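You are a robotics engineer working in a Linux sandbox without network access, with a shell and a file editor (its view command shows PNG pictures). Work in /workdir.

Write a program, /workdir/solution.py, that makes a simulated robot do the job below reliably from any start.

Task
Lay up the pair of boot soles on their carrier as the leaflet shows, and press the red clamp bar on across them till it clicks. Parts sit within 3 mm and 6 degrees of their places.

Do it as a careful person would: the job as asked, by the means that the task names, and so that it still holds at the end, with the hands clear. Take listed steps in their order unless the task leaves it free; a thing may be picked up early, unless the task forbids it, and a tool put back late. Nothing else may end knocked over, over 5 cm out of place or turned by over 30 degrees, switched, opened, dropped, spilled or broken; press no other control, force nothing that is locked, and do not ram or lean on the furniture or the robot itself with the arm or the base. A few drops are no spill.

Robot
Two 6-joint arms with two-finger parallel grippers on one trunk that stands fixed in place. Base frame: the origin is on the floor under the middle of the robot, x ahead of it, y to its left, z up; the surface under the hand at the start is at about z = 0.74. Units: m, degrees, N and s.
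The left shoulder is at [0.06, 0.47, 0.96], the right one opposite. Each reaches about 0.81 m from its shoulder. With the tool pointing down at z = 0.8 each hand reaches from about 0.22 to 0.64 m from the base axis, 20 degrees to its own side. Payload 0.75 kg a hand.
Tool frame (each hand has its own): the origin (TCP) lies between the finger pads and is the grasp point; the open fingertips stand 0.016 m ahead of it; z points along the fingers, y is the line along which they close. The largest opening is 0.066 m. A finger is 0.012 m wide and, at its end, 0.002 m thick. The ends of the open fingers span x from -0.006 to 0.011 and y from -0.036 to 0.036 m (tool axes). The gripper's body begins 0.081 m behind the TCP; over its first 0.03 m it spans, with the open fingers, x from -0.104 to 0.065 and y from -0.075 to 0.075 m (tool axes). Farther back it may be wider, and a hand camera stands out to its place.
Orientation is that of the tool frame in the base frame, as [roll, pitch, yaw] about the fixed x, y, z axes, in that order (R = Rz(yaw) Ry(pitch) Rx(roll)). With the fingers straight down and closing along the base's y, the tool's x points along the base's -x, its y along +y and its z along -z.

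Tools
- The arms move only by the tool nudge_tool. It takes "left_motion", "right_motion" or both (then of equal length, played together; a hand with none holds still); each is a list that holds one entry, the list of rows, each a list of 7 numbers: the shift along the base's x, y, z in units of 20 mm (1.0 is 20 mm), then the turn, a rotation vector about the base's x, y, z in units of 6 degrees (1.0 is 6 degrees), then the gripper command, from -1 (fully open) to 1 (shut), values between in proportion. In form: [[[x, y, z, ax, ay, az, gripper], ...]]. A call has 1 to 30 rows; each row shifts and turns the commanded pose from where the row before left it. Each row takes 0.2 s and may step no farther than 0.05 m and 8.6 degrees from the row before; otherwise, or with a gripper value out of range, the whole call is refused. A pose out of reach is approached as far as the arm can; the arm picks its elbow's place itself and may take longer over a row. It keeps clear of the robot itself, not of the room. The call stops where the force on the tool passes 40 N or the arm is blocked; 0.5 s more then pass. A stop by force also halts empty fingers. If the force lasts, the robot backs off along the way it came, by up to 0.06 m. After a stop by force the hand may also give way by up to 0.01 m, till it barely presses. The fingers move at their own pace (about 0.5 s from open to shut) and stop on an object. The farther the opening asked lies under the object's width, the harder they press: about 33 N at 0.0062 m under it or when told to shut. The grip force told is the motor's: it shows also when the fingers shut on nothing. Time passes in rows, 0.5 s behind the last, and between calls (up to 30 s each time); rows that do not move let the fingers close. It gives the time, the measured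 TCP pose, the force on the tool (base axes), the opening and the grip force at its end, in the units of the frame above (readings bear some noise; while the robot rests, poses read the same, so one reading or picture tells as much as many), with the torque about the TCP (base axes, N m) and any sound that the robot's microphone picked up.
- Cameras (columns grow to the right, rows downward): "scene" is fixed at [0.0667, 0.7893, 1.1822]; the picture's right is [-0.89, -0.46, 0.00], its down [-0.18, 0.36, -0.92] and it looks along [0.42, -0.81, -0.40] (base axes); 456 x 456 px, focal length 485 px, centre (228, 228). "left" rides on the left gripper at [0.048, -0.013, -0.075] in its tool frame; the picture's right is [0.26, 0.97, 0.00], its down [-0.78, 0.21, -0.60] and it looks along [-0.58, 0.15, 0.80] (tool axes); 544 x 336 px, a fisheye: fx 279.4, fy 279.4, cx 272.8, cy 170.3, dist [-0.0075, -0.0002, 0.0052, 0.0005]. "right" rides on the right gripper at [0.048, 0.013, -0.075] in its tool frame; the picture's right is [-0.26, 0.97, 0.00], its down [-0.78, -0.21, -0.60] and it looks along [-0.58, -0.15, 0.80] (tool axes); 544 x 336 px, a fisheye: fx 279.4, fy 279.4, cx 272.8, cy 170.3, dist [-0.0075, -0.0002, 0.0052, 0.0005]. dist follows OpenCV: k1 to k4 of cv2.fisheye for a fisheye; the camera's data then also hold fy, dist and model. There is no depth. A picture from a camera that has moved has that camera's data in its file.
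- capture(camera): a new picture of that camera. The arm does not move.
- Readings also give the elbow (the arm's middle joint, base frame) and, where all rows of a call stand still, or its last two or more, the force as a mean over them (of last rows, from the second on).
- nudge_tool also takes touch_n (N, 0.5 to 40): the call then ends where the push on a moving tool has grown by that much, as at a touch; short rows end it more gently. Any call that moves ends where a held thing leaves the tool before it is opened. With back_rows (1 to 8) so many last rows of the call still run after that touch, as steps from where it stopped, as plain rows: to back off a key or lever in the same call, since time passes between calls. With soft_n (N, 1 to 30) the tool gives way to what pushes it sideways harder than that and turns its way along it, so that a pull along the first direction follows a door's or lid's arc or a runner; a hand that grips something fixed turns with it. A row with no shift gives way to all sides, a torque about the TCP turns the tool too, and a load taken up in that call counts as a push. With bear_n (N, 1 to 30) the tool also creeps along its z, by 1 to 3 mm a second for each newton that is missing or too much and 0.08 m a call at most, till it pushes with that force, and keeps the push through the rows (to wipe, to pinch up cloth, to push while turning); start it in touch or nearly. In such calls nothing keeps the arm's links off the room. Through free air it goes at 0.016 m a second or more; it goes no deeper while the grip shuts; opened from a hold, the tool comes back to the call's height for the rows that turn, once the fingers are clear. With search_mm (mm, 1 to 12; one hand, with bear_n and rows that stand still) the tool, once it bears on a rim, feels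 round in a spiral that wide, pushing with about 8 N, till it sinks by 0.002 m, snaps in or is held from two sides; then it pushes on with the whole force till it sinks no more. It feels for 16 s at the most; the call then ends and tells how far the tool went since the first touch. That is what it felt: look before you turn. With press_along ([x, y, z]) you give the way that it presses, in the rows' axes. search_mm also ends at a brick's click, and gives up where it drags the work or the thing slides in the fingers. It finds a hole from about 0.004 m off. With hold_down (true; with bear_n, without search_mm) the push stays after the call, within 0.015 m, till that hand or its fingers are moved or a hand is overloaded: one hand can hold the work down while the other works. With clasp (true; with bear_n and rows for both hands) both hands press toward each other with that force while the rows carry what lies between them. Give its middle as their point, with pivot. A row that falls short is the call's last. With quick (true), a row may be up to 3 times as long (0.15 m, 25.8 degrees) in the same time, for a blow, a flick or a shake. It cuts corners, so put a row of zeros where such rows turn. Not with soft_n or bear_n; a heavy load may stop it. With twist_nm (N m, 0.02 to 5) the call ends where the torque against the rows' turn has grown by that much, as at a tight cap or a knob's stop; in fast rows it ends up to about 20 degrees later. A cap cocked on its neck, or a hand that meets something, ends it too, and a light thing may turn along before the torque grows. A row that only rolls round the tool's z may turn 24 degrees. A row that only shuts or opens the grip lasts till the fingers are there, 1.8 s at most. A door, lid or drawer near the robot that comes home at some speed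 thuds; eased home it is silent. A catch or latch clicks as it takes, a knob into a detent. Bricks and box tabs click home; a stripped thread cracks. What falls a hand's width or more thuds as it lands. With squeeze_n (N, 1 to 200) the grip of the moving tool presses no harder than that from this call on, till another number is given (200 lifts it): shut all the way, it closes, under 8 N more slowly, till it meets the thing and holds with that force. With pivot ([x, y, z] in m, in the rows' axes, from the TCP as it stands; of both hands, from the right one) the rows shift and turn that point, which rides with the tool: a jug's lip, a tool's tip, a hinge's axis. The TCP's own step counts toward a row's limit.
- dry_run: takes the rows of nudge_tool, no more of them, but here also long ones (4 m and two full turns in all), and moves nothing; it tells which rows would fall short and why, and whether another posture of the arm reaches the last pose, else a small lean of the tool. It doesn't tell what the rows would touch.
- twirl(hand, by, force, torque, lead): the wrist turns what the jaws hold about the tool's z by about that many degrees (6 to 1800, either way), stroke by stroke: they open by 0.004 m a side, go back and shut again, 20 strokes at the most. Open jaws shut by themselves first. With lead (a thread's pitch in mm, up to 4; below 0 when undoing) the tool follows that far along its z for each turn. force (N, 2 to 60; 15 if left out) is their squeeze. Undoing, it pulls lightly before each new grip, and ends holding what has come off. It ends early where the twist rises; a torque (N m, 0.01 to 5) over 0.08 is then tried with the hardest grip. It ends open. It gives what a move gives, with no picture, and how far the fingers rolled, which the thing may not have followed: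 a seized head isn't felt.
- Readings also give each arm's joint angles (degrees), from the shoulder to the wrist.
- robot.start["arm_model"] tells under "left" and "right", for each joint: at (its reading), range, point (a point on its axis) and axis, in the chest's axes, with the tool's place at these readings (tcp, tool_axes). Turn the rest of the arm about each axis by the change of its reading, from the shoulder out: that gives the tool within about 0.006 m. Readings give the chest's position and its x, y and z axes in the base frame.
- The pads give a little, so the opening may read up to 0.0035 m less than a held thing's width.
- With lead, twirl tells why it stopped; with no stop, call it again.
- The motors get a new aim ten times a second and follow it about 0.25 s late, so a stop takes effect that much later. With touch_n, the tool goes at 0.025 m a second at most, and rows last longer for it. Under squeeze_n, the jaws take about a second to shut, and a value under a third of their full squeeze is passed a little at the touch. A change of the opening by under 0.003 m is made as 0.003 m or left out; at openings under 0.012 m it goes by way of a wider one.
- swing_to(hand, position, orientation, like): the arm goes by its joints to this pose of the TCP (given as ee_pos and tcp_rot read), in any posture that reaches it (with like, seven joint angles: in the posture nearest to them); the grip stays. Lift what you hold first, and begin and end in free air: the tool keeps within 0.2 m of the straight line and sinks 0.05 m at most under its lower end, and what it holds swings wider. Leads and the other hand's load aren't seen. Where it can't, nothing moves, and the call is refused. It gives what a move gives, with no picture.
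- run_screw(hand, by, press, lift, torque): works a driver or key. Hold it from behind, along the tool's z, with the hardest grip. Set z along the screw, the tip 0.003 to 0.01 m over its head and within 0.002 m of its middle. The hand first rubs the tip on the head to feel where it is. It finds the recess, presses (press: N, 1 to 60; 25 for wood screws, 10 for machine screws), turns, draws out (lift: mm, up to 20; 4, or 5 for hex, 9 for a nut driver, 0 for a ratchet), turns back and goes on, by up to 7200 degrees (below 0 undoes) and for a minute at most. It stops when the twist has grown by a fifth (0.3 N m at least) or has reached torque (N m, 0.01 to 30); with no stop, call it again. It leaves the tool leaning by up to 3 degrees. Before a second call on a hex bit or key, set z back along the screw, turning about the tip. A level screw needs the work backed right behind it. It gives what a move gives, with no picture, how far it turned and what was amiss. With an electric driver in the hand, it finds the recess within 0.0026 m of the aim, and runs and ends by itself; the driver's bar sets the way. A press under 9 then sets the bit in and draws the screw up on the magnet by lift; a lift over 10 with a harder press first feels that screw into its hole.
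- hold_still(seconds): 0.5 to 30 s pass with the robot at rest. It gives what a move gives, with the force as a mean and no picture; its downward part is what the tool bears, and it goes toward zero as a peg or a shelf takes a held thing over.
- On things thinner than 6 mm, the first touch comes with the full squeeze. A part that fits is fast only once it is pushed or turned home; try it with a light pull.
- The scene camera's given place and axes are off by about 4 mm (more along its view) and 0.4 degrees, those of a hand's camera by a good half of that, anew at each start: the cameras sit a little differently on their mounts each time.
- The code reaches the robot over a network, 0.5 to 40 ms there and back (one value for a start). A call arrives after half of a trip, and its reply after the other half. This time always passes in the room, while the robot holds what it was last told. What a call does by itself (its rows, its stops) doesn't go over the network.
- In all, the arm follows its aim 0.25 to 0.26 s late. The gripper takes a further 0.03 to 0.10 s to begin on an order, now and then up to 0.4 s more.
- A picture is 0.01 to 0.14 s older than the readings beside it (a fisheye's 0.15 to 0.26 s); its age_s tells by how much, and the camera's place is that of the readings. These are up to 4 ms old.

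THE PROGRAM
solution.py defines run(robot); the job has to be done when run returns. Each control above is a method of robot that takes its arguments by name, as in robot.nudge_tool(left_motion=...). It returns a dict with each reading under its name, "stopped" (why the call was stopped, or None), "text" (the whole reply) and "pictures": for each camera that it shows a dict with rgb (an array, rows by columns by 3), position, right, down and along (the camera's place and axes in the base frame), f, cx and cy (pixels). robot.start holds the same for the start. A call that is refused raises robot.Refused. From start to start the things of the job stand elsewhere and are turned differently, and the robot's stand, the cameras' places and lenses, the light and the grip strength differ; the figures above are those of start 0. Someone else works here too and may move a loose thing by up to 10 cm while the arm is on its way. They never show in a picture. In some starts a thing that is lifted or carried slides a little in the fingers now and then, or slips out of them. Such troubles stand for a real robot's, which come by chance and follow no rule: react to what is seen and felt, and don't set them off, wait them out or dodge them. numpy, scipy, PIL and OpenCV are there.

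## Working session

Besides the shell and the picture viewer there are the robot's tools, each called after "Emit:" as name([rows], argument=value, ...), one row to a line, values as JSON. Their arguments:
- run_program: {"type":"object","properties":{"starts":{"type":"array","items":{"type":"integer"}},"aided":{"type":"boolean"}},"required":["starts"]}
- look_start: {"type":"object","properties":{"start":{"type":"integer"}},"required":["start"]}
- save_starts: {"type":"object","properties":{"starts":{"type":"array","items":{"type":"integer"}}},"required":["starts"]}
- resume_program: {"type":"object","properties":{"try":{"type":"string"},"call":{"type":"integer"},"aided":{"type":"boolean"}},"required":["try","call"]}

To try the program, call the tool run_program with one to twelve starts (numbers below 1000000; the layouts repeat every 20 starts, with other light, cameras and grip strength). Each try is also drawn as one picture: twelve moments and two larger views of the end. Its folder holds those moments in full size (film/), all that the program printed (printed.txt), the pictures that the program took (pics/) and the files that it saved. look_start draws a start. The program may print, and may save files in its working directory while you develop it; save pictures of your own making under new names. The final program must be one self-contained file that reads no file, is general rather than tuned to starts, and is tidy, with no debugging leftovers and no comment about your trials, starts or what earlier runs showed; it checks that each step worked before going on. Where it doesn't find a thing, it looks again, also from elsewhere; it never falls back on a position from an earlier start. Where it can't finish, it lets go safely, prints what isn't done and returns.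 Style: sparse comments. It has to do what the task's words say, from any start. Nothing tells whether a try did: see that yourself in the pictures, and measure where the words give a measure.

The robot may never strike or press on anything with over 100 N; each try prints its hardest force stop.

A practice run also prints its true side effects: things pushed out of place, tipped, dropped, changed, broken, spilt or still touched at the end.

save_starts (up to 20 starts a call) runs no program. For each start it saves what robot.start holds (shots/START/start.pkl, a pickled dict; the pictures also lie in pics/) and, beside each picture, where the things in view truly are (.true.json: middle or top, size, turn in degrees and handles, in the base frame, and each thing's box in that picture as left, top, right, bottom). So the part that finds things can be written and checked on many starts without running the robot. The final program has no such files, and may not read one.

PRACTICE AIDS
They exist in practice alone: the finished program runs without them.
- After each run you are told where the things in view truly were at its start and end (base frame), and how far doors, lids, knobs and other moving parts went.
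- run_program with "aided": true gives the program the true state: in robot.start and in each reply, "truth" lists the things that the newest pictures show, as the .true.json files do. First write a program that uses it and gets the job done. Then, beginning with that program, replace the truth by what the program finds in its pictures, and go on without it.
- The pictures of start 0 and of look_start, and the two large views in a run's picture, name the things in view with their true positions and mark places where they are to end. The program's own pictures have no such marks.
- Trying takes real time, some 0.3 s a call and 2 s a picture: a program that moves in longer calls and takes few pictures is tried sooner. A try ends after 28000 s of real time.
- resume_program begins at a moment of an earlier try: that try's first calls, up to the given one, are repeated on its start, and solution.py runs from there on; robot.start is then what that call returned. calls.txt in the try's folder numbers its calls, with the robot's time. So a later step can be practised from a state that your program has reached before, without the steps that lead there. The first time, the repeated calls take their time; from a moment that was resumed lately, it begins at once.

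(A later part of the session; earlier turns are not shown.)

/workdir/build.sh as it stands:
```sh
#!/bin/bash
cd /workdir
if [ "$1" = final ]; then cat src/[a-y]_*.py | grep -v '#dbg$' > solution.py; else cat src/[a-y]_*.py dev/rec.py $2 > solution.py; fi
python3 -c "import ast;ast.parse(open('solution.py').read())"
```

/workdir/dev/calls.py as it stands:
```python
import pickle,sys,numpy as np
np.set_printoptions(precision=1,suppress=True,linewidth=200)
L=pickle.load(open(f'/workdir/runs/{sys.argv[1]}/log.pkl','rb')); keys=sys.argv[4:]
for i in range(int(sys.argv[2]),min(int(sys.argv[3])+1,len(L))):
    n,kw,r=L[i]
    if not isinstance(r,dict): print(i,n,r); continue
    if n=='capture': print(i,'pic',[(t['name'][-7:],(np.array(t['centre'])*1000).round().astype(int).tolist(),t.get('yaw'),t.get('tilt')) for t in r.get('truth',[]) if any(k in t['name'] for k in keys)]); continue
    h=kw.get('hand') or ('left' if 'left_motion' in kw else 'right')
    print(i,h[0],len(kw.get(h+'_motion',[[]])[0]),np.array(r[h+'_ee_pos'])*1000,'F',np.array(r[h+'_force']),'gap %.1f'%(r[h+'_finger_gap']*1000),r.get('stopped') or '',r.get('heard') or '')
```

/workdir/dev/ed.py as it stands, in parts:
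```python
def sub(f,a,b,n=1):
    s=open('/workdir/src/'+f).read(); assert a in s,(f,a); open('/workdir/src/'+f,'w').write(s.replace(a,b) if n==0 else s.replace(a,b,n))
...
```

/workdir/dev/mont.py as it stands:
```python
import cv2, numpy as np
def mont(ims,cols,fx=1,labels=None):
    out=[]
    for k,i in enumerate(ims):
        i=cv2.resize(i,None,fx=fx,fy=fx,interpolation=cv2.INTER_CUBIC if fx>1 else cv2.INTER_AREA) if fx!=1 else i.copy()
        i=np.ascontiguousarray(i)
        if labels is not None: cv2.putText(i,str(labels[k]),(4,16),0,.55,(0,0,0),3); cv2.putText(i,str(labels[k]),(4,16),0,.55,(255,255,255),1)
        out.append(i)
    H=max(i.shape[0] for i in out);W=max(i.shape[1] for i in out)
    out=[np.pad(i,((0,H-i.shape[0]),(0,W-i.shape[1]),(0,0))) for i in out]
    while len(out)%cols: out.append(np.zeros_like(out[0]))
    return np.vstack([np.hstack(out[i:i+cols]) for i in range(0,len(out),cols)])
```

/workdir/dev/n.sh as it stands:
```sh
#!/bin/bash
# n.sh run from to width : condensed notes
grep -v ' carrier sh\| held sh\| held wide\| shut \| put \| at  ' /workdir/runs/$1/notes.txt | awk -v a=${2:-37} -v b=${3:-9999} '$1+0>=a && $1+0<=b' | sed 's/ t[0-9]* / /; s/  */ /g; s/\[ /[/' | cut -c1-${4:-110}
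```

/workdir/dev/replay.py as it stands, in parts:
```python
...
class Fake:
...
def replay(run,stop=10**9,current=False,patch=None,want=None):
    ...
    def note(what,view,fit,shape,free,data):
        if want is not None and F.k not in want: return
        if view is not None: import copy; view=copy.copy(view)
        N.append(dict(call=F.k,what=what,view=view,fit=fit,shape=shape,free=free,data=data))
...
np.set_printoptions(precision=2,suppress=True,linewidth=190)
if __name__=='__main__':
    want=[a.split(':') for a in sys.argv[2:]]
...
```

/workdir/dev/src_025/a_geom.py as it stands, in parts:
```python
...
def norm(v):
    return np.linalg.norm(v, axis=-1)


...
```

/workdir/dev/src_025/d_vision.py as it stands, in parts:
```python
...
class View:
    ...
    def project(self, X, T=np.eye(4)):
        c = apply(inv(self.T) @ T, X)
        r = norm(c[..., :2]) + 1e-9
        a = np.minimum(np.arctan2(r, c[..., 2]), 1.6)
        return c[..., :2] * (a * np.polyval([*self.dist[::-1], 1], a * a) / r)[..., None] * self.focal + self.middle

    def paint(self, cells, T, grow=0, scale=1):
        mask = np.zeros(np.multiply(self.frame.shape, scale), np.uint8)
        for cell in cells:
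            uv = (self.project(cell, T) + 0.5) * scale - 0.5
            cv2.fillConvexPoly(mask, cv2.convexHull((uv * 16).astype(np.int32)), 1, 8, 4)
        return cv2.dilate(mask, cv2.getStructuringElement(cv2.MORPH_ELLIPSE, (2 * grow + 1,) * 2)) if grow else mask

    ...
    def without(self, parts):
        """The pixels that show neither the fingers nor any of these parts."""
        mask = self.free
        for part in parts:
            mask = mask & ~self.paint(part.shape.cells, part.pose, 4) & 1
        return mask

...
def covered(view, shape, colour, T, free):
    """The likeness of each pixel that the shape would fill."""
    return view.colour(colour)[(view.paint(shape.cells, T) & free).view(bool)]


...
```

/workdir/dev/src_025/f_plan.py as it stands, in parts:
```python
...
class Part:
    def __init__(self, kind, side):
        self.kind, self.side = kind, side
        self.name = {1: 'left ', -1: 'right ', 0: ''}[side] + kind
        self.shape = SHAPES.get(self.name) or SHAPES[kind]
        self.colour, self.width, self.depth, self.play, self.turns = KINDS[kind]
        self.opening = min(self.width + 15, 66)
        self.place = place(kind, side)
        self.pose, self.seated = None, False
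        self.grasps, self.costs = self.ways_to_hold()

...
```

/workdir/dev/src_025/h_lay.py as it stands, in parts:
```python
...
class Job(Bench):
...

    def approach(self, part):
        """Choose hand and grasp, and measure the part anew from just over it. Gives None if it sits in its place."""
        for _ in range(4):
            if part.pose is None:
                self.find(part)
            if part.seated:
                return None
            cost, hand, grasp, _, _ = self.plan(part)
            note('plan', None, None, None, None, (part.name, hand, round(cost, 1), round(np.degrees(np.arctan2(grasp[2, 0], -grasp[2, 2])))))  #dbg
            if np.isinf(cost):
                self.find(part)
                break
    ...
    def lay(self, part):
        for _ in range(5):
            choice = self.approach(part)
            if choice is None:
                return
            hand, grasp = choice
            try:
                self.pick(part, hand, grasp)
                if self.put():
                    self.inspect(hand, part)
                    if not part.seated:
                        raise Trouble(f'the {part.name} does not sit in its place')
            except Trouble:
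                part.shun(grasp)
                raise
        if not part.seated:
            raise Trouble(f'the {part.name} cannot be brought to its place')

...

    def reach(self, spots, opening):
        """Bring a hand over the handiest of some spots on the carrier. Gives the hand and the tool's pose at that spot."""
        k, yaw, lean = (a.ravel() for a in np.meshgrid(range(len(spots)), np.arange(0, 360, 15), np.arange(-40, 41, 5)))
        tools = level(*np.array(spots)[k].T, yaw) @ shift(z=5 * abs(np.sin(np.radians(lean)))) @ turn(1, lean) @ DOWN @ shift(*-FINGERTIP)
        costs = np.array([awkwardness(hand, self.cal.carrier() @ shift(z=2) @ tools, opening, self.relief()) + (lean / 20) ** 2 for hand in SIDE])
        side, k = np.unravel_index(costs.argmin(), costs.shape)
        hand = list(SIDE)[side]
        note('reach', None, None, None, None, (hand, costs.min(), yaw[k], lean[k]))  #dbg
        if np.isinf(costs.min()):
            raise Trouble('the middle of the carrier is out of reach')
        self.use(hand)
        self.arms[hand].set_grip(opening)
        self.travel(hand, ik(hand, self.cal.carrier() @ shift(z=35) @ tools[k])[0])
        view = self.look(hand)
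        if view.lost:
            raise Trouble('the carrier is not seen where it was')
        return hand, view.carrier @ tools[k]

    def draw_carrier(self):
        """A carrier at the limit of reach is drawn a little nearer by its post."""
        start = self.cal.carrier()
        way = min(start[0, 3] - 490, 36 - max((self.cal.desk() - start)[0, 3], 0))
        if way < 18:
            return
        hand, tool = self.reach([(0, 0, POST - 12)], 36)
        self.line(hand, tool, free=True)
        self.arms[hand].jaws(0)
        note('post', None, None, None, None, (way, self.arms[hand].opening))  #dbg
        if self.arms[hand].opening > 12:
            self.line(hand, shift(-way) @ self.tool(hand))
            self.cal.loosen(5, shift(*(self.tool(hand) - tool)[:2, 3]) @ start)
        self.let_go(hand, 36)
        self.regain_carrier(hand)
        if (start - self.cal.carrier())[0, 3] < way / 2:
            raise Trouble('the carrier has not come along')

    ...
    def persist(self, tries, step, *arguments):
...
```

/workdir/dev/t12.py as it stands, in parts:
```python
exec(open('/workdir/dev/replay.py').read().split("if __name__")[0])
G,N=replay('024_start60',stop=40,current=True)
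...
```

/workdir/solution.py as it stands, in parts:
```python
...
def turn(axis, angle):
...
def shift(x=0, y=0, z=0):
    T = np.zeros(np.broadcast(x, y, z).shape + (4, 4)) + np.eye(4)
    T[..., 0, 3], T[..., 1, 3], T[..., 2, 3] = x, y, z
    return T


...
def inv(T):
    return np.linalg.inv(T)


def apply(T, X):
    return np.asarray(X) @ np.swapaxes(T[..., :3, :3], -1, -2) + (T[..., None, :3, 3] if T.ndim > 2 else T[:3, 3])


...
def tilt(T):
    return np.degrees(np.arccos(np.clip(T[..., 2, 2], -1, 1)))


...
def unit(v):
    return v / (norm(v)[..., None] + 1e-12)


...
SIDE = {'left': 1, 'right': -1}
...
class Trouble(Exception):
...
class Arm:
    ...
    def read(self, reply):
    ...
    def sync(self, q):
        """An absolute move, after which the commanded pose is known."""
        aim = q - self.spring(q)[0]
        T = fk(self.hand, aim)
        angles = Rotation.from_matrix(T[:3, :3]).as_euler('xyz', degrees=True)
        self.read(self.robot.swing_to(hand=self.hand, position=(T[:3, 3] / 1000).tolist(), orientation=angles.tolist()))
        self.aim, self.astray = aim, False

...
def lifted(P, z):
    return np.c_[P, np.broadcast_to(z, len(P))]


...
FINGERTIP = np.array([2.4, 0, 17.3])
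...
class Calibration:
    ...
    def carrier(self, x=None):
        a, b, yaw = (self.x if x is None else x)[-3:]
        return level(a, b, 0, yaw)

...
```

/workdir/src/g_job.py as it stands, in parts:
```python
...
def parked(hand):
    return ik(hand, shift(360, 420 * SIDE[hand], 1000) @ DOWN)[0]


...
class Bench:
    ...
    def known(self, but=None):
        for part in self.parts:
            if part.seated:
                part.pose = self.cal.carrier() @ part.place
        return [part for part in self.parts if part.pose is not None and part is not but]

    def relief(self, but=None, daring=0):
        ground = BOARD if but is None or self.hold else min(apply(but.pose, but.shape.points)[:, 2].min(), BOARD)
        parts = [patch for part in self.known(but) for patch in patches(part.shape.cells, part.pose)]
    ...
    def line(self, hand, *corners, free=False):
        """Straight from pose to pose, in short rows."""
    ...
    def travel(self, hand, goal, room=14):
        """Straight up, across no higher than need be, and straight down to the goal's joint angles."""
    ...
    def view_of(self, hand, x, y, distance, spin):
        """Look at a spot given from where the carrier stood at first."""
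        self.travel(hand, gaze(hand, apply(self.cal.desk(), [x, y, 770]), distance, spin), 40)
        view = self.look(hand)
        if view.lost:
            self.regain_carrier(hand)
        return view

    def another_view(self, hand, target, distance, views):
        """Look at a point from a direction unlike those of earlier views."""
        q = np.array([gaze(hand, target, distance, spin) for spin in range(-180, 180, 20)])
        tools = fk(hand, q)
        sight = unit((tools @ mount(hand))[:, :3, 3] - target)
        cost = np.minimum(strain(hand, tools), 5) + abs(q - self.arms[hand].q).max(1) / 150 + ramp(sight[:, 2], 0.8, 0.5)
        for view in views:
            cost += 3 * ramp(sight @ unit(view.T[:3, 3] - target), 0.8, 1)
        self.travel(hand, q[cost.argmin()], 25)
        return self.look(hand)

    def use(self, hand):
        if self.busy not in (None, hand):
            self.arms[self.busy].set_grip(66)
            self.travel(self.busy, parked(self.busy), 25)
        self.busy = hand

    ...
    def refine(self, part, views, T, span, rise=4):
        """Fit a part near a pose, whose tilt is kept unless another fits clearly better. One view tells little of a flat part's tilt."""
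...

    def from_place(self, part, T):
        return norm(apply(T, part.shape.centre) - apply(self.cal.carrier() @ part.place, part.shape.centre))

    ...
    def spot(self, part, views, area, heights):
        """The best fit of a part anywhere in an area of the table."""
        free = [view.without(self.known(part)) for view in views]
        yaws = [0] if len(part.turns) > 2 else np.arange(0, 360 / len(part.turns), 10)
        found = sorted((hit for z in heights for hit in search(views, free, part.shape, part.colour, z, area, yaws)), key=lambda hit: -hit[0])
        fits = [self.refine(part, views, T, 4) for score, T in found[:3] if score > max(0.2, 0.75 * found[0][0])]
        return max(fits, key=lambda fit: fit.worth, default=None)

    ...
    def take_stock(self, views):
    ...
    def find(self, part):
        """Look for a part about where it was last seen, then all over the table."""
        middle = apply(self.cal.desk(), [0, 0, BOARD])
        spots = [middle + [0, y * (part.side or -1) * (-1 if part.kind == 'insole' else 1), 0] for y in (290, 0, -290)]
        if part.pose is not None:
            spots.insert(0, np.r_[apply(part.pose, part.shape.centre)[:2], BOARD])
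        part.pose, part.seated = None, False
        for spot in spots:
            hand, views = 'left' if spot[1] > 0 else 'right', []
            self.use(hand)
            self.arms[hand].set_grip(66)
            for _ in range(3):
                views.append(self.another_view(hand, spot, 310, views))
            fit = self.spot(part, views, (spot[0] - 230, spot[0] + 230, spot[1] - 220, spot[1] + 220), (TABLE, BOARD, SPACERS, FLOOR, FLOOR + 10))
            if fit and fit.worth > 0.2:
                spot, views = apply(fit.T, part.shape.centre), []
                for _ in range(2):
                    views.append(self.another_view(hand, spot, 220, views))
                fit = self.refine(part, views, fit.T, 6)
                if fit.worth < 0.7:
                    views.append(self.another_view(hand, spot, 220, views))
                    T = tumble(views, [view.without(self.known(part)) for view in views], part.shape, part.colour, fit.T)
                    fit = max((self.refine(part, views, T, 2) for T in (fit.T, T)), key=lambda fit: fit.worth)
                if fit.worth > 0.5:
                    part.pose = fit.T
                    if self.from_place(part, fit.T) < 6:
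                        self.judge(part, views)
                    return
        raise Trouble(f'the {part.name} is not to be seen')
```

```bash
cd /workdir; python3 - <<'E'
exec(open('/workdir/dev/ed.py').read())
sub('g_job.py',"""                fit = self.refine(part, views, fit.T, 6)
                if fit.worth < 0.7:
""","""                fit, middle = self.refine(part, views, fit.T, 6), shift(*part.shape.centre)
                if part.stout:
                    fit = max(fit, self.refine(part, views, fit.T @ middle @ turn(0, 90) @ inv(middle), 4), key=lambda fit: fit.worth)
                if fit.worth < 0.7:
""")
sub('f_plan.py',"""        self.opening = min(self.width + 15, 66)
""","""        self.opening = min(self.width + 15, 66)
        self.stout = kind in ('heel cushion', 'shank', 'forefoot pad', 'clamp bar')
""")
sub('h_lay.py',"""            if part.seated:
                return None
            cost, hand""","""            if part.seated:
                return None
            if part.stout and 60 < tilt(part.pose) < 120:
                self.topple(part)
                continue
            cost, hand""")
sub('h_lay.py',"""    def reach(self, spots, opening):
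        \"\"\"Bring a hand over the handiest of some spots on the carrier. Gives the hand and the tool's pose at that spot.\"\"\"
        k, yaw, lean = (a.ravel() for a in np.meshgrid(range(len(spots)), np.arange(0, 360, 15), np.arange(-40, 41, 5)))
""","""    def reach(self, spots, opening, yaws=range(0, 360, 15)):
        \"\"\"Bring a hand over the handiest of some spots in the carrier's frame. Gives the hand and the tool's pose at that spot.\"\"\"
        k, yaw, lean = (a.ravel() for a in np.meshgrid(range(len(spots)), yaws, np.arange(-40, 41, 5)))
""")
sub('h_lay.py',"raise Trouble('the middle of the carrier is out of reach')","raise Trouble('a spot is out of reach')")
sub('h_lay.py',"""    def draw_carrier(self):
""","""    def topple(self, part):
        \"\"\"Push over a part that stands on its edge, with the back of a finger that rises as it goes.\"\"\"
        T = inv(self.cal.carrier()) @ part.pose
        middle, across = apply(T, part.shape.centre), unit(T[:2, 2]) * (part.shape.centre[2] + 13)
        spots = lifted(middle[:2] + [across, -across], apply(T, part.shape.points)[:, 2].max() - 12)
        hand, tool = self.reach(spots, 0, np.degrees(np.arctan2(across[1], across[0])) + [90, -90])
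        way = unit((apply(part.pose, part.shape.centre) - apply(tool, FINGERTIP)) * [1, 1, 0])
        self.line(hand, tool, *[shift(*ahead * way + [0, 0, up]) @ tool for ahead, up in ((6, 0), (20, 7), (30, 9), (30, 45))])
        self.find(part)

    def draw_carrier(self):
""")
E
cat > dev/w1.py <<'E'


def _work(self):
    for hand in SIDE:
        self.arms[hand].sync(parked(hand))
    for views in [self.persist(3, self.survey, hand) for hand in SIDE]:
        self.take_stock(views)
    part = self.parts[3]
    self.persist(4, self.lay, part)
    self.use(None)
Job.work = _work
E
./build.sh dev dev/w1.py; python3 dev/lint.py solution.py | head
```

```text
unused local at spline
unused local s trapezoid
unused local slack slab
unused local corners __init__
unused local clipped colour
unused local score search
unused local random tumble
unused local scale tumble
unused local rim fixtures
unused local tools costs
```

Emit:
resume_program(try="019_start8", call=118, aided=true)

```text
start 8: the program ran to its end; ended at 776 s after 218 calls; force stops 0; side effects: none; picture: runs/026_start8/film.png
truly, at the start (base frame, m): sole carrier middle [0.538, 0.0, 0.769], turned -90.0 degrees; heel counter middle [0.405, 0.237, 0.775], turned -18.0 degrees; toe guard middle [0.671, 0.215, 0.766], turned -90.0 degrees; heel cushion middle [0.514, 0.183, 0.754], turned -94.0 degrees; nylon shank middle [0.55, 0.271, 0.754], turned 105.0 degrees; forefoot pad middle [0.591, 0.207, 0.754], turned -90.0 degrees; left insole middle [0.581, -0.403, 0.763], turned -84.0 degrees; heel counter middle [0.443, -0.243, 0.775], turned -84.0 degrees; toe guard middle [0.687, -0.219, 0.766], turned -84.0 degrees; heel cushion middle [0.543, -0.21, 0.754], turned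 23.0 degrees; nylon shank middle [0.482, -0.335, 0.754], turned 46.0 degrees; forefoot pad middle [0.606, -0.22, 0.754], turned -84.0 degrees; right insole middle [0.545, 0.386, 0.763], turned -90.0 degrees; clamp bar middle [0.59, -0.475, 0.756], turned -174.0 degrees; sole parts board middle [0.546, 0.297, 0.75], turned -90.0 degrees; sole parts board middle [0.574, -0.334, 0.75], turned -84.0 degrees
truly, at the end (base frame, m): sole carrier middle [0.541, 0.004, 0.769], turned -89.0 degrees; heel counter middle [0.405, 0.237, 0.775], turned -18.0 degrees; toe guard middle [0.671, 0.215, 0.766], turned -90.0 degrees; heel cushion middle [0.436, 0.077, 0.777], turned -95.0 degrees; nylon shank middle [0.55, 0.271, 0.754], turned 105.0 degrees; forefoot pad middle [0.591, 0.207, 0.754], turned -90.0 degrees; left insole middle [0.581, -0.403, 0.763], turned -84.0 degrees; heel counter middle [0.443, -0.243, 0.775], turned -84.0 degrees; toe guard middle [0.687, -0.219, 0.766], turned -84.0 degrees; heel cushion middle [0.438, -0.071, 0.777], turned 19.0 degrees; nylon shank middle [0.521, -0.07, 0.777], turned 93.0 degrees; forefoot pad middle [0.607, -0.22, 0.754], turned -84.0 degrees; right insole middle [0.545, 0.386, 0.763], turned -90.0 degrees; clamp bar middle [0.59, -0.475, 0.756], turned -174.0 degrees; sole parts board middle [0.574, -0.334, 0.75], turned -84.0 degrees; sole parts board middle [0.546, 0.297, 0.75], turned -90.0 degrees
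Not done: lay the left heel cushion, lay the right heel cushion, lay the left shank, lay the left forefoot pad, lay the right forefoot pad, lay the left heel counter, lay the right heel counter, lay the left toe guard, lay the right toe guard, lay the left insole, lay the right insole, lay the clamp bar, press the clamp bar on
```

```bash
cd /workdir; dev/n.sh 026_start8 30 175 170; python3 dev/calls.py 026_start8 40 100 shank | cut -c1-200
```

```text
37 left shank sh0.87 n330 [-2.27 -1.62 2.96 0.41 0.05 3.66 0.87 0.41]
37 left forefoot pad sh0.83 n242 [0.08 0.83 1.93 -0.24 0.11 -1.99 0.83 0.26]
37 left forefoot pad sh0.68 n240 [1.45 -0.19 1.63 0.28 0.67 6.21 0.68 0.72]
37 left heel counter sh0.81 n331 [-2. 0.77 1.27 0.33 -0.16 -8.78 0.81 0.36]
37 left toe guard sh0.80 n396 [-1.72 5.08 -0.55 -0.95 0.32 9.38 0.8 1. ]
37 left toe guard sh0.77 n394 [1.8 -6.92 0.5 -0.01 -0.54 -28.08 0.77 0.54]
37 left insole sh0.58 n426 [0.94 0.12 1.31 -0.87 -0.92 0.72 0.58 1.27]
37 right insole sh0.89 n422 [-1.02 -0.96 1.89 -1.47 0.06 -1.29 0.89 1.47]
37 right shank sh0.81 n121 [2.05 4.21 6.67 0. 0.07 -0.5 0.81 0.07]
37 right shank sh0.57 n155 [2.25 3.12 4.31 0.5 0.48 -2.42 0.5 0.69]
37 right forefoot pad sh0.89 n288 [2.6 0.6 0.8 -0.09 -0.06 4.44 0.89 0.11]
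37 right forefoot pad sh0.70 n288 [1. 1.58 1.15 -0.14 0.29 -4.05 0.7 0.32]
37 right heel counter sh0.87 n374 [1.58 -2.39 0.1 0.2 -0.49 4.23 0.87 0.53]
37 right toe guard sh0.87 n398 [-1.74 1.01 -0.72 0.48 -0.59 4.43 0.87 0.76]
37 left insole sh0.92 n389 [-2.86 -0.17 0.58 2.57 0.56 3.98 0.92 2.63]
37 left insole sh0.91 n388 [-17.76 -0.14 0.63 2.51 0.53 3.96 0.91 2.57]
37 clamp bar sh0.97 n212 [0.19 -4.07 -0.12 0.08 0.04 4.51 0.97 0.09]
37 clamp bar sh0.88 n218 [7.19 -2.26 0.03 0.12 -0.05 4.58 0.88 0.13]
37 plan right shank right 0.4 15
40 right shank sh0.52 n110 [2.05 -0.56 -3.38 0.41 -0.23 -0.27 0.52 0.44]
45 TROUBLE the right shank is not seen in the hand
57 right shank sh0.64 n330 [1.17 1.25 -0.79 0.51 0.53 -1.25 0.64 0.74]
61 right shank sh0.62 n220 [-1.27 -0.01 1.36 0.68 0.69 0.29 0.62 1.7 ]
61 right shank sh0.94 n220 [-0.84 0.31 5.18 2.11 -0.67 0.11 0.94 87.87]
63 reach right 5.624222583145189e-05 140.95641567486106 0
72 right shank sh0.88 n330 [0.47 1.45 -0.13 0.76 -0.34 4.13 0.88 0.83]
76 right shank sh0.81 n220 [0.92 -0.88 -1.96 0.34 0.25 0.11 0.81 1.11]
76 right shank sh0.73 n220 [-0.14 -1.61 0.93 -0.27 -0.53 0.25 0.73 89.03]
76 plan right shank right 3.3 25
78 right shank sh0.84 n110 [-0.79 -0.83 0.8 0.07 0.53 -0.12 0.84 1.26]
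88 TROUBLE the fingers missed the right shank
90 plan right shank right 3.8 20
92 right shank sh0.85 n110 [0.8 5.63 -0.95 0.88 0.45 5.68 0.85 0.99]
103 dry [-0.08 0.18 -0.42 0.04]
105 poke [1.84 0.41 -0.18 1.75 -0.32 6.01 -0.6 ]
108 dry [0.46 0.19 -1.12 0.02]
110 poke [-0.76 -1.05 -0.13 1.21 5.18 7.81 3.2 ]
113 dry [-0.29 0.58 -0.88 -0.11]
115 dry [1.25 -0.23 -1.49 0.07]
117 dry [-0.98 1.08 0.16 -0.05]
119 dry [-0.55 -1.77 1.38 0.19]
121 dry [0. 1.89 -1.11 -0.22]
123 dry [0.68 -0.03 -0.43 -0.16]
125 poke [-0.63 -3.14 -0.17 3.25 5.43 7.45 5. ]
128 dry [-0.65 -0.7 0.81 -0.14]
130 dry [1.69 1.17 -2.67 0.02]
132 dry [0.67 -1.28 -0.61 0.49]
134 dry [-2.09 0.9 0.65 -0.23]
136 dry [-0.23 -0. 1.33 -0.09]
138 poke [-1.11 -1.19 0.08 1.65 5.35 7.41 5.1 ]
141 dry [-0.17 0.21 1.18 0.12]
143 poke [-3.38 -2.83 0.08 4.42 5.78 7.74 1.9 ]
146 dry [0.72 -1.23 -0.51 0.3 ]
148 dry [-1.63 0.58 0.28 -0.37]
150 dry [-0.11 0.16 0. 0.15]
152 poke [0.15 -0.84 0.09 0.9 5.84 7.2 -0.1 ]
155 dry [0.43 -0.12 0.95 -0.17]
157 poke [-2.72 -1.85 -0.1 3.24 5.68 7.65 1.3 ]
164 right shank sh0.81 n220 [3.02 2.54 5.08 0.38 -0.04 -0.06 0.81 0.38]
164 inspect [3.02 2.54 5.08 0.38 -0.04 -0.06 0.81]
166 right shank sh0.83 n330 [2.93 2.67 4.33 0.86 -0.37 -0.05 0.83 0.94]
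166 inspect [2.93 2.67 4.33 0.86 -0.37 -0.05 0.83]
166 TROUBLE the right shank does not sit in its place
168 plan right shank right 0.7 25
171 right shank sh0.78 n110 [-0.35 -0.35 1.76 -0.42 -0.51 0.42 0.78 0.98]
40 pic [('n shank', [550, 271, 754], 105.0, 0), ('n shank', [547, -153, 760], -90.0, 87)]
41 r 2 [ 549.7 -146.1  822.6] F [3.2 1.7 0.6] gap 33.0  
42 r 12 [ 550.8 -148.5  774.5] F [-3.1 -2.8  0.2] gap 33.0  
43 r 2 [ 551.2 -148.5  775.6] F [-2.3 -2.5  0.1] gap 9.0  
44 r 8 [ 550.  -148.5  798.3] F [-0.9  0.  -0.8] gap 9.0  
45 pic [('n shank', [550, 271, 754], 105.0, 0), ('n shank', [548, -151, 783], -13.0, 92)]
46 r 17 [ 550.9 -148.3  791.7] F [0.3 0.6 0.3] gap 9.0  
47 r 7 [ 550.3 -148.2  776.2] F [-3.7 -2.3 -0.3] gap 9.0  
48 r 1 [ 550.8 -147.7  776.4] F [ 3.2  2.7 -0.5] gap 9.0  
49 r 2 [ 550.4 -147.6  776.3] F [ 1.   0.1 -0.6] gap 33.0  
50 r 11 [ 550.4 -148.4  818.9] F [ 2.5  2.  -0.1] gap 33.0  
51 r 2 [ 550.4 -148.5  819. ] F [ 0.9  1.2 -0.3] gap 65.9  
52 r 18 [ 562.6 -246.9  944.4] F [4.2 1.1 0.4] gap 65.9  
53 pic [('n shank', [550, 271, 754], 105.0, 0), ('n shank', [548, -152, 760], -90.0, 87)]
54 r 26 [ 460.7 -173.6  951. ] F [-1.1 -1.1 -0.5] gap 65.9  
55 pic [('n shank', [550, 271, 754], 105.0, 0), ('n shank', [548, -152, 760], -90.0, 87)]
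56 r 25 [505.7 -74.8 953.4] F [2.4 1.5 0.4] gap 65.9  
57 pic [('n shank', [550, 271, 754], 105.0, 0), ('n shank', [548, -152, 760], -90.0, 87)]
58 r 15 [ 542.1 -108.8  877.5] F [ 1.9  1.8 -0.2] gap 65.9  
59 pic [('n shank', [550, 271, 754], 105.0, 0), ('n shank', [548, -152, 760], -90.0, 87)]
60 r 27 [ 501.6 -161.1  874.5] F [-0.2 -0.1 -0.6] gap 65.9  
61 pic [('n shank', [550, 271, 754], 105.0, 0), ('n shank', [548, -152, 760], -90.0, 87)]
62 r 17 [435.9 -57.1 954.5] F [ 1.4  2.  -0.1] gap 65.9  
63 pic [('n shank', [550, 271, 754], 105.0, 0), ('n shank', [548, -152, 760], -90.0, 87)]
64 r 25 [ 533.3 -159.5  809.6] F [-4.4 -2.2 -0.3] gap 0.0  
65 pic [('n shank', [550, 271, 754], 105.0, 0), ('n shank', [548, -152, 760], -90.0, 87)]
66 r 25 [ 552.  -136.1  819. ] F [-3.7 -2.4 -1.2] gap 0.0  
67 r 18 [ 558.4 -236.9  949.9] F [-4.3 -2.3 -1.3] gap 65.9  
68 pic [('n shank', [550, 271, 754], 105.0, 0), ('n shank', [552, -153, 745], 76.0, 180)]
69 r 26 [ 456.7 -140.9  951.1] F [1.8 1.4 0.4] gap 65.9  
70 pic [('n shank', [550, 271, 754], 105.0, 0), ('n shank', [552, -153, 745], 76.0, 180)]
71 r 26 [ 534.7 -110.3  968.2] F [-0.8 -0.5 -1.5] gap 65.9  
72 pic [('n shank', [550, 271, 754], 105.0, 0), ('n shank', [552, -153, 745], 76.0, 180)]
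73 r 15 [ 543.2 -108.8  871.8] F [1.4 1.4 0.1] gap 65.9  
74 pic [('n shank', [550, 271, 754], 105.0, 0), ('n shank', [552, -153, 745], 76.0, 180)]
75 r 27 [ 502.8 -161.5  864.6] F [ 3.8  2.5 -0.2] gap 65.9  
76 pic [('n shank', [550, 271, 754], 105.0, 0), ('n shank', [552, -153, 745], 76.0, 180)]
77 r 29 [ 572.  -151.4  804.3] F [ 1.4  0.7 -0.6] gap 65.9  
78 pic [('n shank', [550, 271, 754], 105.0, 0), ('n shank', [552, -153, 745], 76.0, 180)]
79 r 2 [ 572.3 -151.1  804.3] F [ 2.8  2.6 -0.2] gap 32.6  
80 r 12 [ 572.3 -151.9  765.9] F [-2.4 -2.2  2.7] gap 32.3  
81 r 10 [ 575.2 -151.5  766. ] F [-3.5 -4.3  3.7] gap 32.6  
82 r 10 [ 574.5 -151.5  765.8] F [-3.4 -2.8  5.6] gap 32.3  
83 r 10 [ 575.8 -150.4  766.6] F [-0.3 -1.7  5.1] gap 32.3  
84 r 2 [ 575.9 -150.3  766.8] F [0.3 0.2 2.4] gap 0.0  
85 r 1 [ 575.9 -150.3  766.9] F [0.9 0.8 1.1] gap 0.0  
86 r 2 [ 576.5 -150.4  767.5] F [-0.5 -0.9 -0.8] gap 33.0  
87 r 11 [ 576.  -150.8  809.9] F [-1.5 -1.8  0.2] gap 33.0  
88 r 2 [ 576.  -150.5  810.1] F [-1.8 -0.5 -0.4] gap 65.9  
89 r 19 [ 544.6 -107.4  957.1] F [ 0.5  1.1 -0.4] gap 65.9  
90 pic [('n shank', [550, 271, 754], 105.0, 0), ('n shank', [554, -148, 745], 82.0, 180)]
91 r 20 [ 573.8 -152.9  805.9] F [4.1 2.5 0.2] gap 65.9  
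92 pic [('n shank', [550, 271, 754], 105.0, 0), ('n shank', [554, -148, 745], 82.0, 180)]
93 r 2 [ 573.7 -153.   805.8] F [ 1.7  1.4 -1.3] gap 33.0  
94 r 14 [ 577.8 -145.8  768.3] F [-3.1 -3.6  4.8] gap 32.3  
95 r 10 [ 578.3 -145.8  767.1] F [-0.4 -0.5  4.7] gap 32.3  
96 r 10 [ 577.1 -146.1  765.7] F [-4.7 -4.4  3. ] gap 32.3  
97 r 10 [ 577.6 -145.1  764.8] F [-1.4 -1.3  1.2] gap 33.0  
98 r 2 [ 577.4 -144.6  764.8] F [-3.2 -2.6  0.2] gap 16.6  
99 r 8 [ 577.1 -143.8  787. ] F [ 3.2  2.7 -0.9] gap 16.6  
100 pic [('n shank', [550, 271, 754], 105.0, 0), ('n shank', [553, -146, 767], 83.0, 180)]
```

```bash
cd /workdir; cat > dev/t17.py <<'E'
"""who was moved when, and what was the target"""
import sys,glob,pickle,numpy as np
for a in sys.argv[1:]:
  for d in sorted(glob.glob('/workdir/runs/'+a)):
    L=pickle.load(open(d+'/log.pkl','rb')); out=[]
    plans=[(int(l.split()[0]),' '.join(l.split()[3:-3])) for l in open(d+'/notes.txt') if ' plan ' in l]
    first={}
    for c,n in plans: first.setdefault(n,c)
    C=None; seen={}; done=set()
    for i,(n,kw,r) in enumerate(L):
        if not isinstance(r,dict): continue
        for t in r.get('truth') or []:
            if t['name']=='sole carrier' and C is None: C=t['centre']
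        if C is None: continue
        for t in r.get('truth') or []:
            nm=t['name'].replace('nylon ','')
            if nm in('heel cushion','shank','forefoot pad','heel counter','toe guard'): nm=('left ' if t['centre'][1]>C[1] else 'right ')+nm
            if nm=='sole parts board': nm=('left ' if t['centre'][1]>C[1] else 'right ')+nm
            if nm in done: continue
            if nm in first and i>first[nm]+4: done.add(nm); continue
            p=np.array(t['centre'])*1000
            if nm in seen and np.linalg.norm(p-seen[nm][0])>(15 if nm!='sole carrier' else 42):
                tgt=[n for c,n in plans if c<=i]
                out.append('%s moved %.0f between %d-%d (target %s; own turn at %s)'%(nm,np.linalg.norm(p-seen[nm][0]),seen[nm][1],i,tgt[-1] if tgt else None,first.get(nm)))
            seen[nm]=(p,i)
    print(d[14:],' | '.join(out))
E
python3 dev/t17.py '022*' '024*' '025*'
```

```text
022_start61 right forefoot pad moved 80 between 230-231 (target right forefoot pad; own turn at 229)
022_start62 right heel cushion moved 70 between 88-89 (target right heel cushion; own turn at 87)
022_start64 left insole moved 21 between 111-112 (target right shank; own turn at 355)
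022_start66 
022_start69 left heel cushion moved 75 between 37-38 (target left heel cushion; own turn at 36)
022_start70 
022_start71 
022_start72 right forefoot pad moved 86 between 141-142 (target right forefoot pad; own turn at 140)
022_start73 
022_start75 
022_start76 left shank moved 72 between 80-81 (target left shank; own turn at 78)
022_start78 
024_start60 
024_start63 
024_start65 
024_start67 left shank moved 54 between 101-102 (target left shank; own turn at 100)
024_start68 
024_start74 right forefoot pad moved 235 between 246-247 (target left forefoot pad; own turn at 275) | right forefoot pad moved 235 between 247-247 (target left forefoot pad; own turn at 275)
024_start77 left toe guard moved 65 between 389-390 (target left toe guard; own turn at 388)
024_start79 right forefoot pad moved 81 between 208-209 (target right forefoot pad; own turn at 206)
024_start81 
024_start84 left insole moved 21 between 187-188 (target right shank; own turn at 483)
024_start86 
024_start98 
025_start100 left toe guard moved 30 between 200-201 (target left forefoot pad; own turn at 340)
025_start101 left heel cushion moved 91 between 50-51 (target left heel cushion; own turn at 48)
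025_start103 
025_start105 
025_start107 
025_start108 
025_start114 right forefoot pad moved 239 between 173-174 (target left forefoot pad; own turn at 197) | right forefoot pad moved 239 between 174-174 (target left forefoot pad; own turn at 197)
025_start116 
025_start117 
025_start118 clamp bar moved 85 between 484-485 (target clamp bar; own turn at 484)
025_start79 left heel counter moved 60 between 37-38 (target left heel cushion; own turn at 272)
025_start86 
```

```bash
cd /workdir; ./build.sh dev; cat > dev/t18.py <<'E'
"""coverage of loose walls in all pictures"""
exec(open('/workdir/dev/replay.py').read().split("if __name__")[0])
for rn in sys.argv[1:]:
    out=[]
    def patch(G):
        look=G['Job'].look
        def look2(s,hand):
            v=look(s,hand)
            for p in s.known(s.hold and s.hold.part):
                if not p.seated and isinstance(p.shape,G['Wall']):
                    like=G['covered'](v,p.shape,p.colour,p.pose,v.without(s.known(p)))
                    whole=v.paint(p.shape.cells,p.pose).sum()
                    uv=v.project(p.shape.points,p.pose); inside=((uv>0)&(uv<[544,336])).all(1).mean()
                    if len(like)>100: out.append((s.robot.k,p.name,len(like),inside,like.mean()))
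            return v
        G['Job'].look=look2
    replay(rn,patch=patch,want=[])
    pickle.dump(out,open(f'/tmp/cov_{rn}.pkl','wb'))
    print(rn,len(out),' | '.join('%d %s n%d in%.1f %.2f'%(k,''.join(x[0] for x in n.split()),c,i,m) for k,n,c,i,m in out if m<.55),flush=True)
E
(python3 dev/t18.py 025_start79 025_start101 025_start105 025_start107 > /tmp/o1.txt 2>&1 &  python3 dev/t18.py 025_start100 025_start108 025_start114 025_start116 > /tmp/o2.txt 2>&1; wait); cat /tmp/o1.txt /tmp/o2.txt | cut -c1-1500
```

```text
025_start79 92 39 lhc n3839 in1.0 0.02 | 51 lhc n1656 in0.7 0.41 | 51 rtg n164 in1.0 0.49 | 53 lhc n6247 in1.0 0.33 | 62 lhc n1103 in0.5 0.13 | 73 lhc n377 in0.3 0.00 | 78 lhc n3194 in0.8 0.30 | 162 lhc n1216 in1.0 0.32 | 218 lhc n1178 in1.0 0.40 | 275 lhc n5035 in1.0 0.23 | 277 ltg n153 in1.0 0.44 | 295 ltg n133 in0.3 0.40
025_start101 134 58 rtg n327 in0.7 0.37 | 126 lhc n212 in0.2 0.26 | 189 rtg n169 in1.0 0.50 | 204 ltg n2599 in0.4 0.38 | 217 ltg n2899 in0.6 0.55 | 322 rtg n111 in0.2 0.09 | 364 ltg n632 in0.4 0.52 | 376 rtg n214 in0.3 0.46
025_start105 101 71 rhc n675 in0.2 0.48 | 76 rhc n168 in0.2 0.08 | 78 rhc n552 in0.2 0.50 | 91 rhc n135 in0.2 0.04 | 93 rhc n425 in0.2 0.34 | 96 rhc n150 in0.2 0.04 | 98 rhc n403 in0.2 0.40 | 103 rhc n127 in0.2 0.05 | 105 rhc n351 in0.2 0.48 | 105 ltg n262 in0.4 0.54 | 108 rhc n102 in0.2 0.03 | 110 rhc n357 in0.2 0.33 | 123 rhc n107 in0.2 0.04 | 125 rhc n331 in0.2 0.38 | 130 rhc n150 in0.2 0.01 | 157 lhc n242 in0.1 0.37 | 219 rtg n135 in0.2 0.32 | 235 rtg n605 in0.4 0.45 | 260 rtg n148 in1.0 0.54
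025_start107 85 54 ltg n352 in0.7 0.45 | 254 ltg n169 in1.0 0.41
025_start100 105 150 ltg n144 in0.2 0.50 | 176 rtg n136 in1.0 0.45 | 202 ltg n2255 in0.5 0.03 | 207 ltg n2087 in0.5 0.03 | 209 ltg n2634 in0.6 0.01 | 209 rtg n416 in0.3 0.53 | 218 ltg n2472 in0.5 0.00 | 223 ltg n3252 in0.9 0.18 | 225 ltg n2316 in0.5 0.01 | 229 rtg n488 in0.2 0.47 | 236 ltg n1199 in1.0 0.23 | 240 ltg n633 in1.0 0.35 | 275 ltg n386 in1.0 0.40 | 280 ltg n743 in1.0 0.00 | 310 rtg n167 in0.3 0.34 | 317 ltg n956 in1.0 0.38 | 324 ltg n980 in0.9 0.43 | 326 ltg n939 in1.0 0.36 | 333 ltg n953 in0.9 0.46 | 344 ltg n3943 in1.0 0.12
025_start108 108 51 ltg n139 in1.0 0.43 | 70 ltg n143 in0.3 0.50 | 70 rtg n105 in1.0 0.45 | 232 ltg n375 in0.3 0.46 | 330 rtg n127 in0.3 0.36
025_start114 83 39 ltg n316 in0.7 0.35 | 190 lhc n177 in0.2 0.38 | 259 rtg n204 in0.3 0.49
025_start116 73 106 lhc n106 in0.2 0.26 | 137 rhc n188 in0.1 0.51 | 169 ltg n1943 in0.3 0.50 | 174 ltg n667 in0.2 0.50 | 210 ltg n387 in0.3 0.52
```

```bash
cd /workdir; python3 - <<'E'
exec(open('/workdir/dev/ed.py').read())
sub('g_job.py',"""        self.travel(hand, q[cost.argmin()], 25)
""","""        self.travel(hand, q[cost.argmin()], 25 if len(self.known()) == len(self.parts) else 60)
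""")
sub('g_job.py',"""    def from_place(self, part, T):
""","""    def gone(self, part, view):
        \"\"\"Whether a picture shows that a loose part is no longer where it lay.\"\"\"
        like = covered(view, part.shape, part.colour, part.pose, view.without(self.known(part)))
        return not part.seated and len(like) > 1000 and like.mean() < 0.3

    def from_place(self, part, T):
""")
sub('h_lay.py',"""            view = self.look(hand)
            fit = self.refine(part, [view], before, 8)
""","""            view = self.look(hand)
            moved = [other for other in self.known(part) if self.gone(other, view)]
            for other in moved:
                note('GONE', None, None, None, None, other.name)  #dbg
                self.find(other)
            if moved:
                continue
            fit = self.refine(part, [view], before, 8)
""")
sub('h_lay.py',"""        for _ in range(4):
            if part.pose is None:""","""        for _ in range(5):
            if part.pose is None:""")
E
cat > dev/t18.py <<'E'
"""coverage of loose parts in the approach pictures"""
exec(open('/workdir/dev/replay.py').read().split("if __name__")[0])
for rn in sys.argv[1:]:
    out=[]
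    def patch(G):
        look=G['Job'].look
        def look2(s,hand):
            v=look(s,hand)
            if sys._getframe(1).f_code.co_name=='approach':
              for p in s.known(sys._getframe(1).f_locals['part']):
                if not p.seated:
                    like=G['covered'](v,p.shape,p.colour,p.pose,v.without(s.known(p)))
                    if len(like)>700: out.append((s.robot.k,p.name,len(like),like.mean()))
            return v
        G['Job'].look=look2
    replay(rn,patch=patch,want=[])
    print(rn,len(out),' | '.join('%d %s n%d %.2f'%(k,n,c,m) for k,n,c,m in out if m<.55),flush=True)
E
(python3 dev/t18.py 025_start79 025_start101 025_start105 025_start107 025_start86 025_start117 > /tmp/o1.txt 2>&1 &  python3 dev/t18.py 025_start100 025_start108 025_start114 025_start116 025_start118 025_start103 > /tmp/o2.txt 2>&1; wait); cat /tmp/o1.txt /tmp/o2.txt | cut -c1-1500
```

```text
025_start79 32 39 left heel counter n3839 0.02 | 53 left heel counter n6247 0.33 | 83 clamp bar n2159 0.47 | 191 clamp bar n3462 0.42
025_start101 35 87 clamp bar n2301 0.43 | 157 clamp bar n3959 0.55 | 204 left toe guard n2599 0.38 | 217 left toe guard n2899 0.55 | 387 clamp bar n1939 0.51 | 557 clamp bar n1357 0.53
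025_start105 20 
025_start107 29 121 clamp bar n1760 0.42
025_start86 27 248 right toe guard n874 0.41 | 339 clamp bar n1376 0.51
025_start117 26 144 clamp bar n707 0.47 | 488 clamp bar n1718 0.49
025_start100 28 202 left toe guard n2255 0.03
025_start108 23 
025_start114 31 
025_start116 25 59 clamp bar n743 0.47 | 126 clamp bar n5528 0.42 | 392 clamp bar n998 0.41
025_start118 23 265 clamp bar n738 0.15
Trouble the clamp bar is not to be seen
025_start103 28 
```

```bash
cd /workdir; ./build.sh dev; cat dev/t12.py; python3 dev/t12.py 2>&1 | tail -5; rm -rf dev/src_027; cp -r src dev/src_027
```

```text
exec(open('/workdir/dev/replay.py').read().split("if __name__")[0])
G,N=replay('024_start60',stop=40,current=True)
for n in N: print(n['call'],n['what'],n['fit'] and round(n['fit'].share,2),end='; ')
print(G['job'].cal.desk()[:2,3],G['job'].cal.carrier()[:2,3])
5 fingers 0.84; 5 found carrier 0.93; 7 carrier 0.92; 9 carrier 0.88; 12 carrier 0.94; 15 carrier 0.82; 17 carrier 0.88; 22 fingers 0.89; 22 found carrier 0.97; 24 carrier 0.97; 26 carrier 0.96; 29 carrier 0.96; 32 carrier 0.91; 34 carrier 0.95; 36 left heel cushion 0.88; 36 left shank 0.77; 36 left forefoot pad 0.95; 36 left forefoot pad 0.72; 36 left heel counter 0.82; 36 left toe guard 0.87; 36 left insole 0.55; 36 left insole 0.59; 36 right insole 0.95; 36 right heel cushion 0.88; 36 right shank 0.92; 36 right shank 0.76; 36 right forefoot pad 0.92; 36 right forefoot pad 0.71; 36 right heel counter 0.81; 36 right toe guard 0.9; 36 left insole 0.95; 36 left insole 0.95; 36 clamp bar 0.96; 36 clamp bar 0.9; 36 plan None; 39 left heel cushion 0.88; [488.56   2.12] [488.56   2.12]
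```

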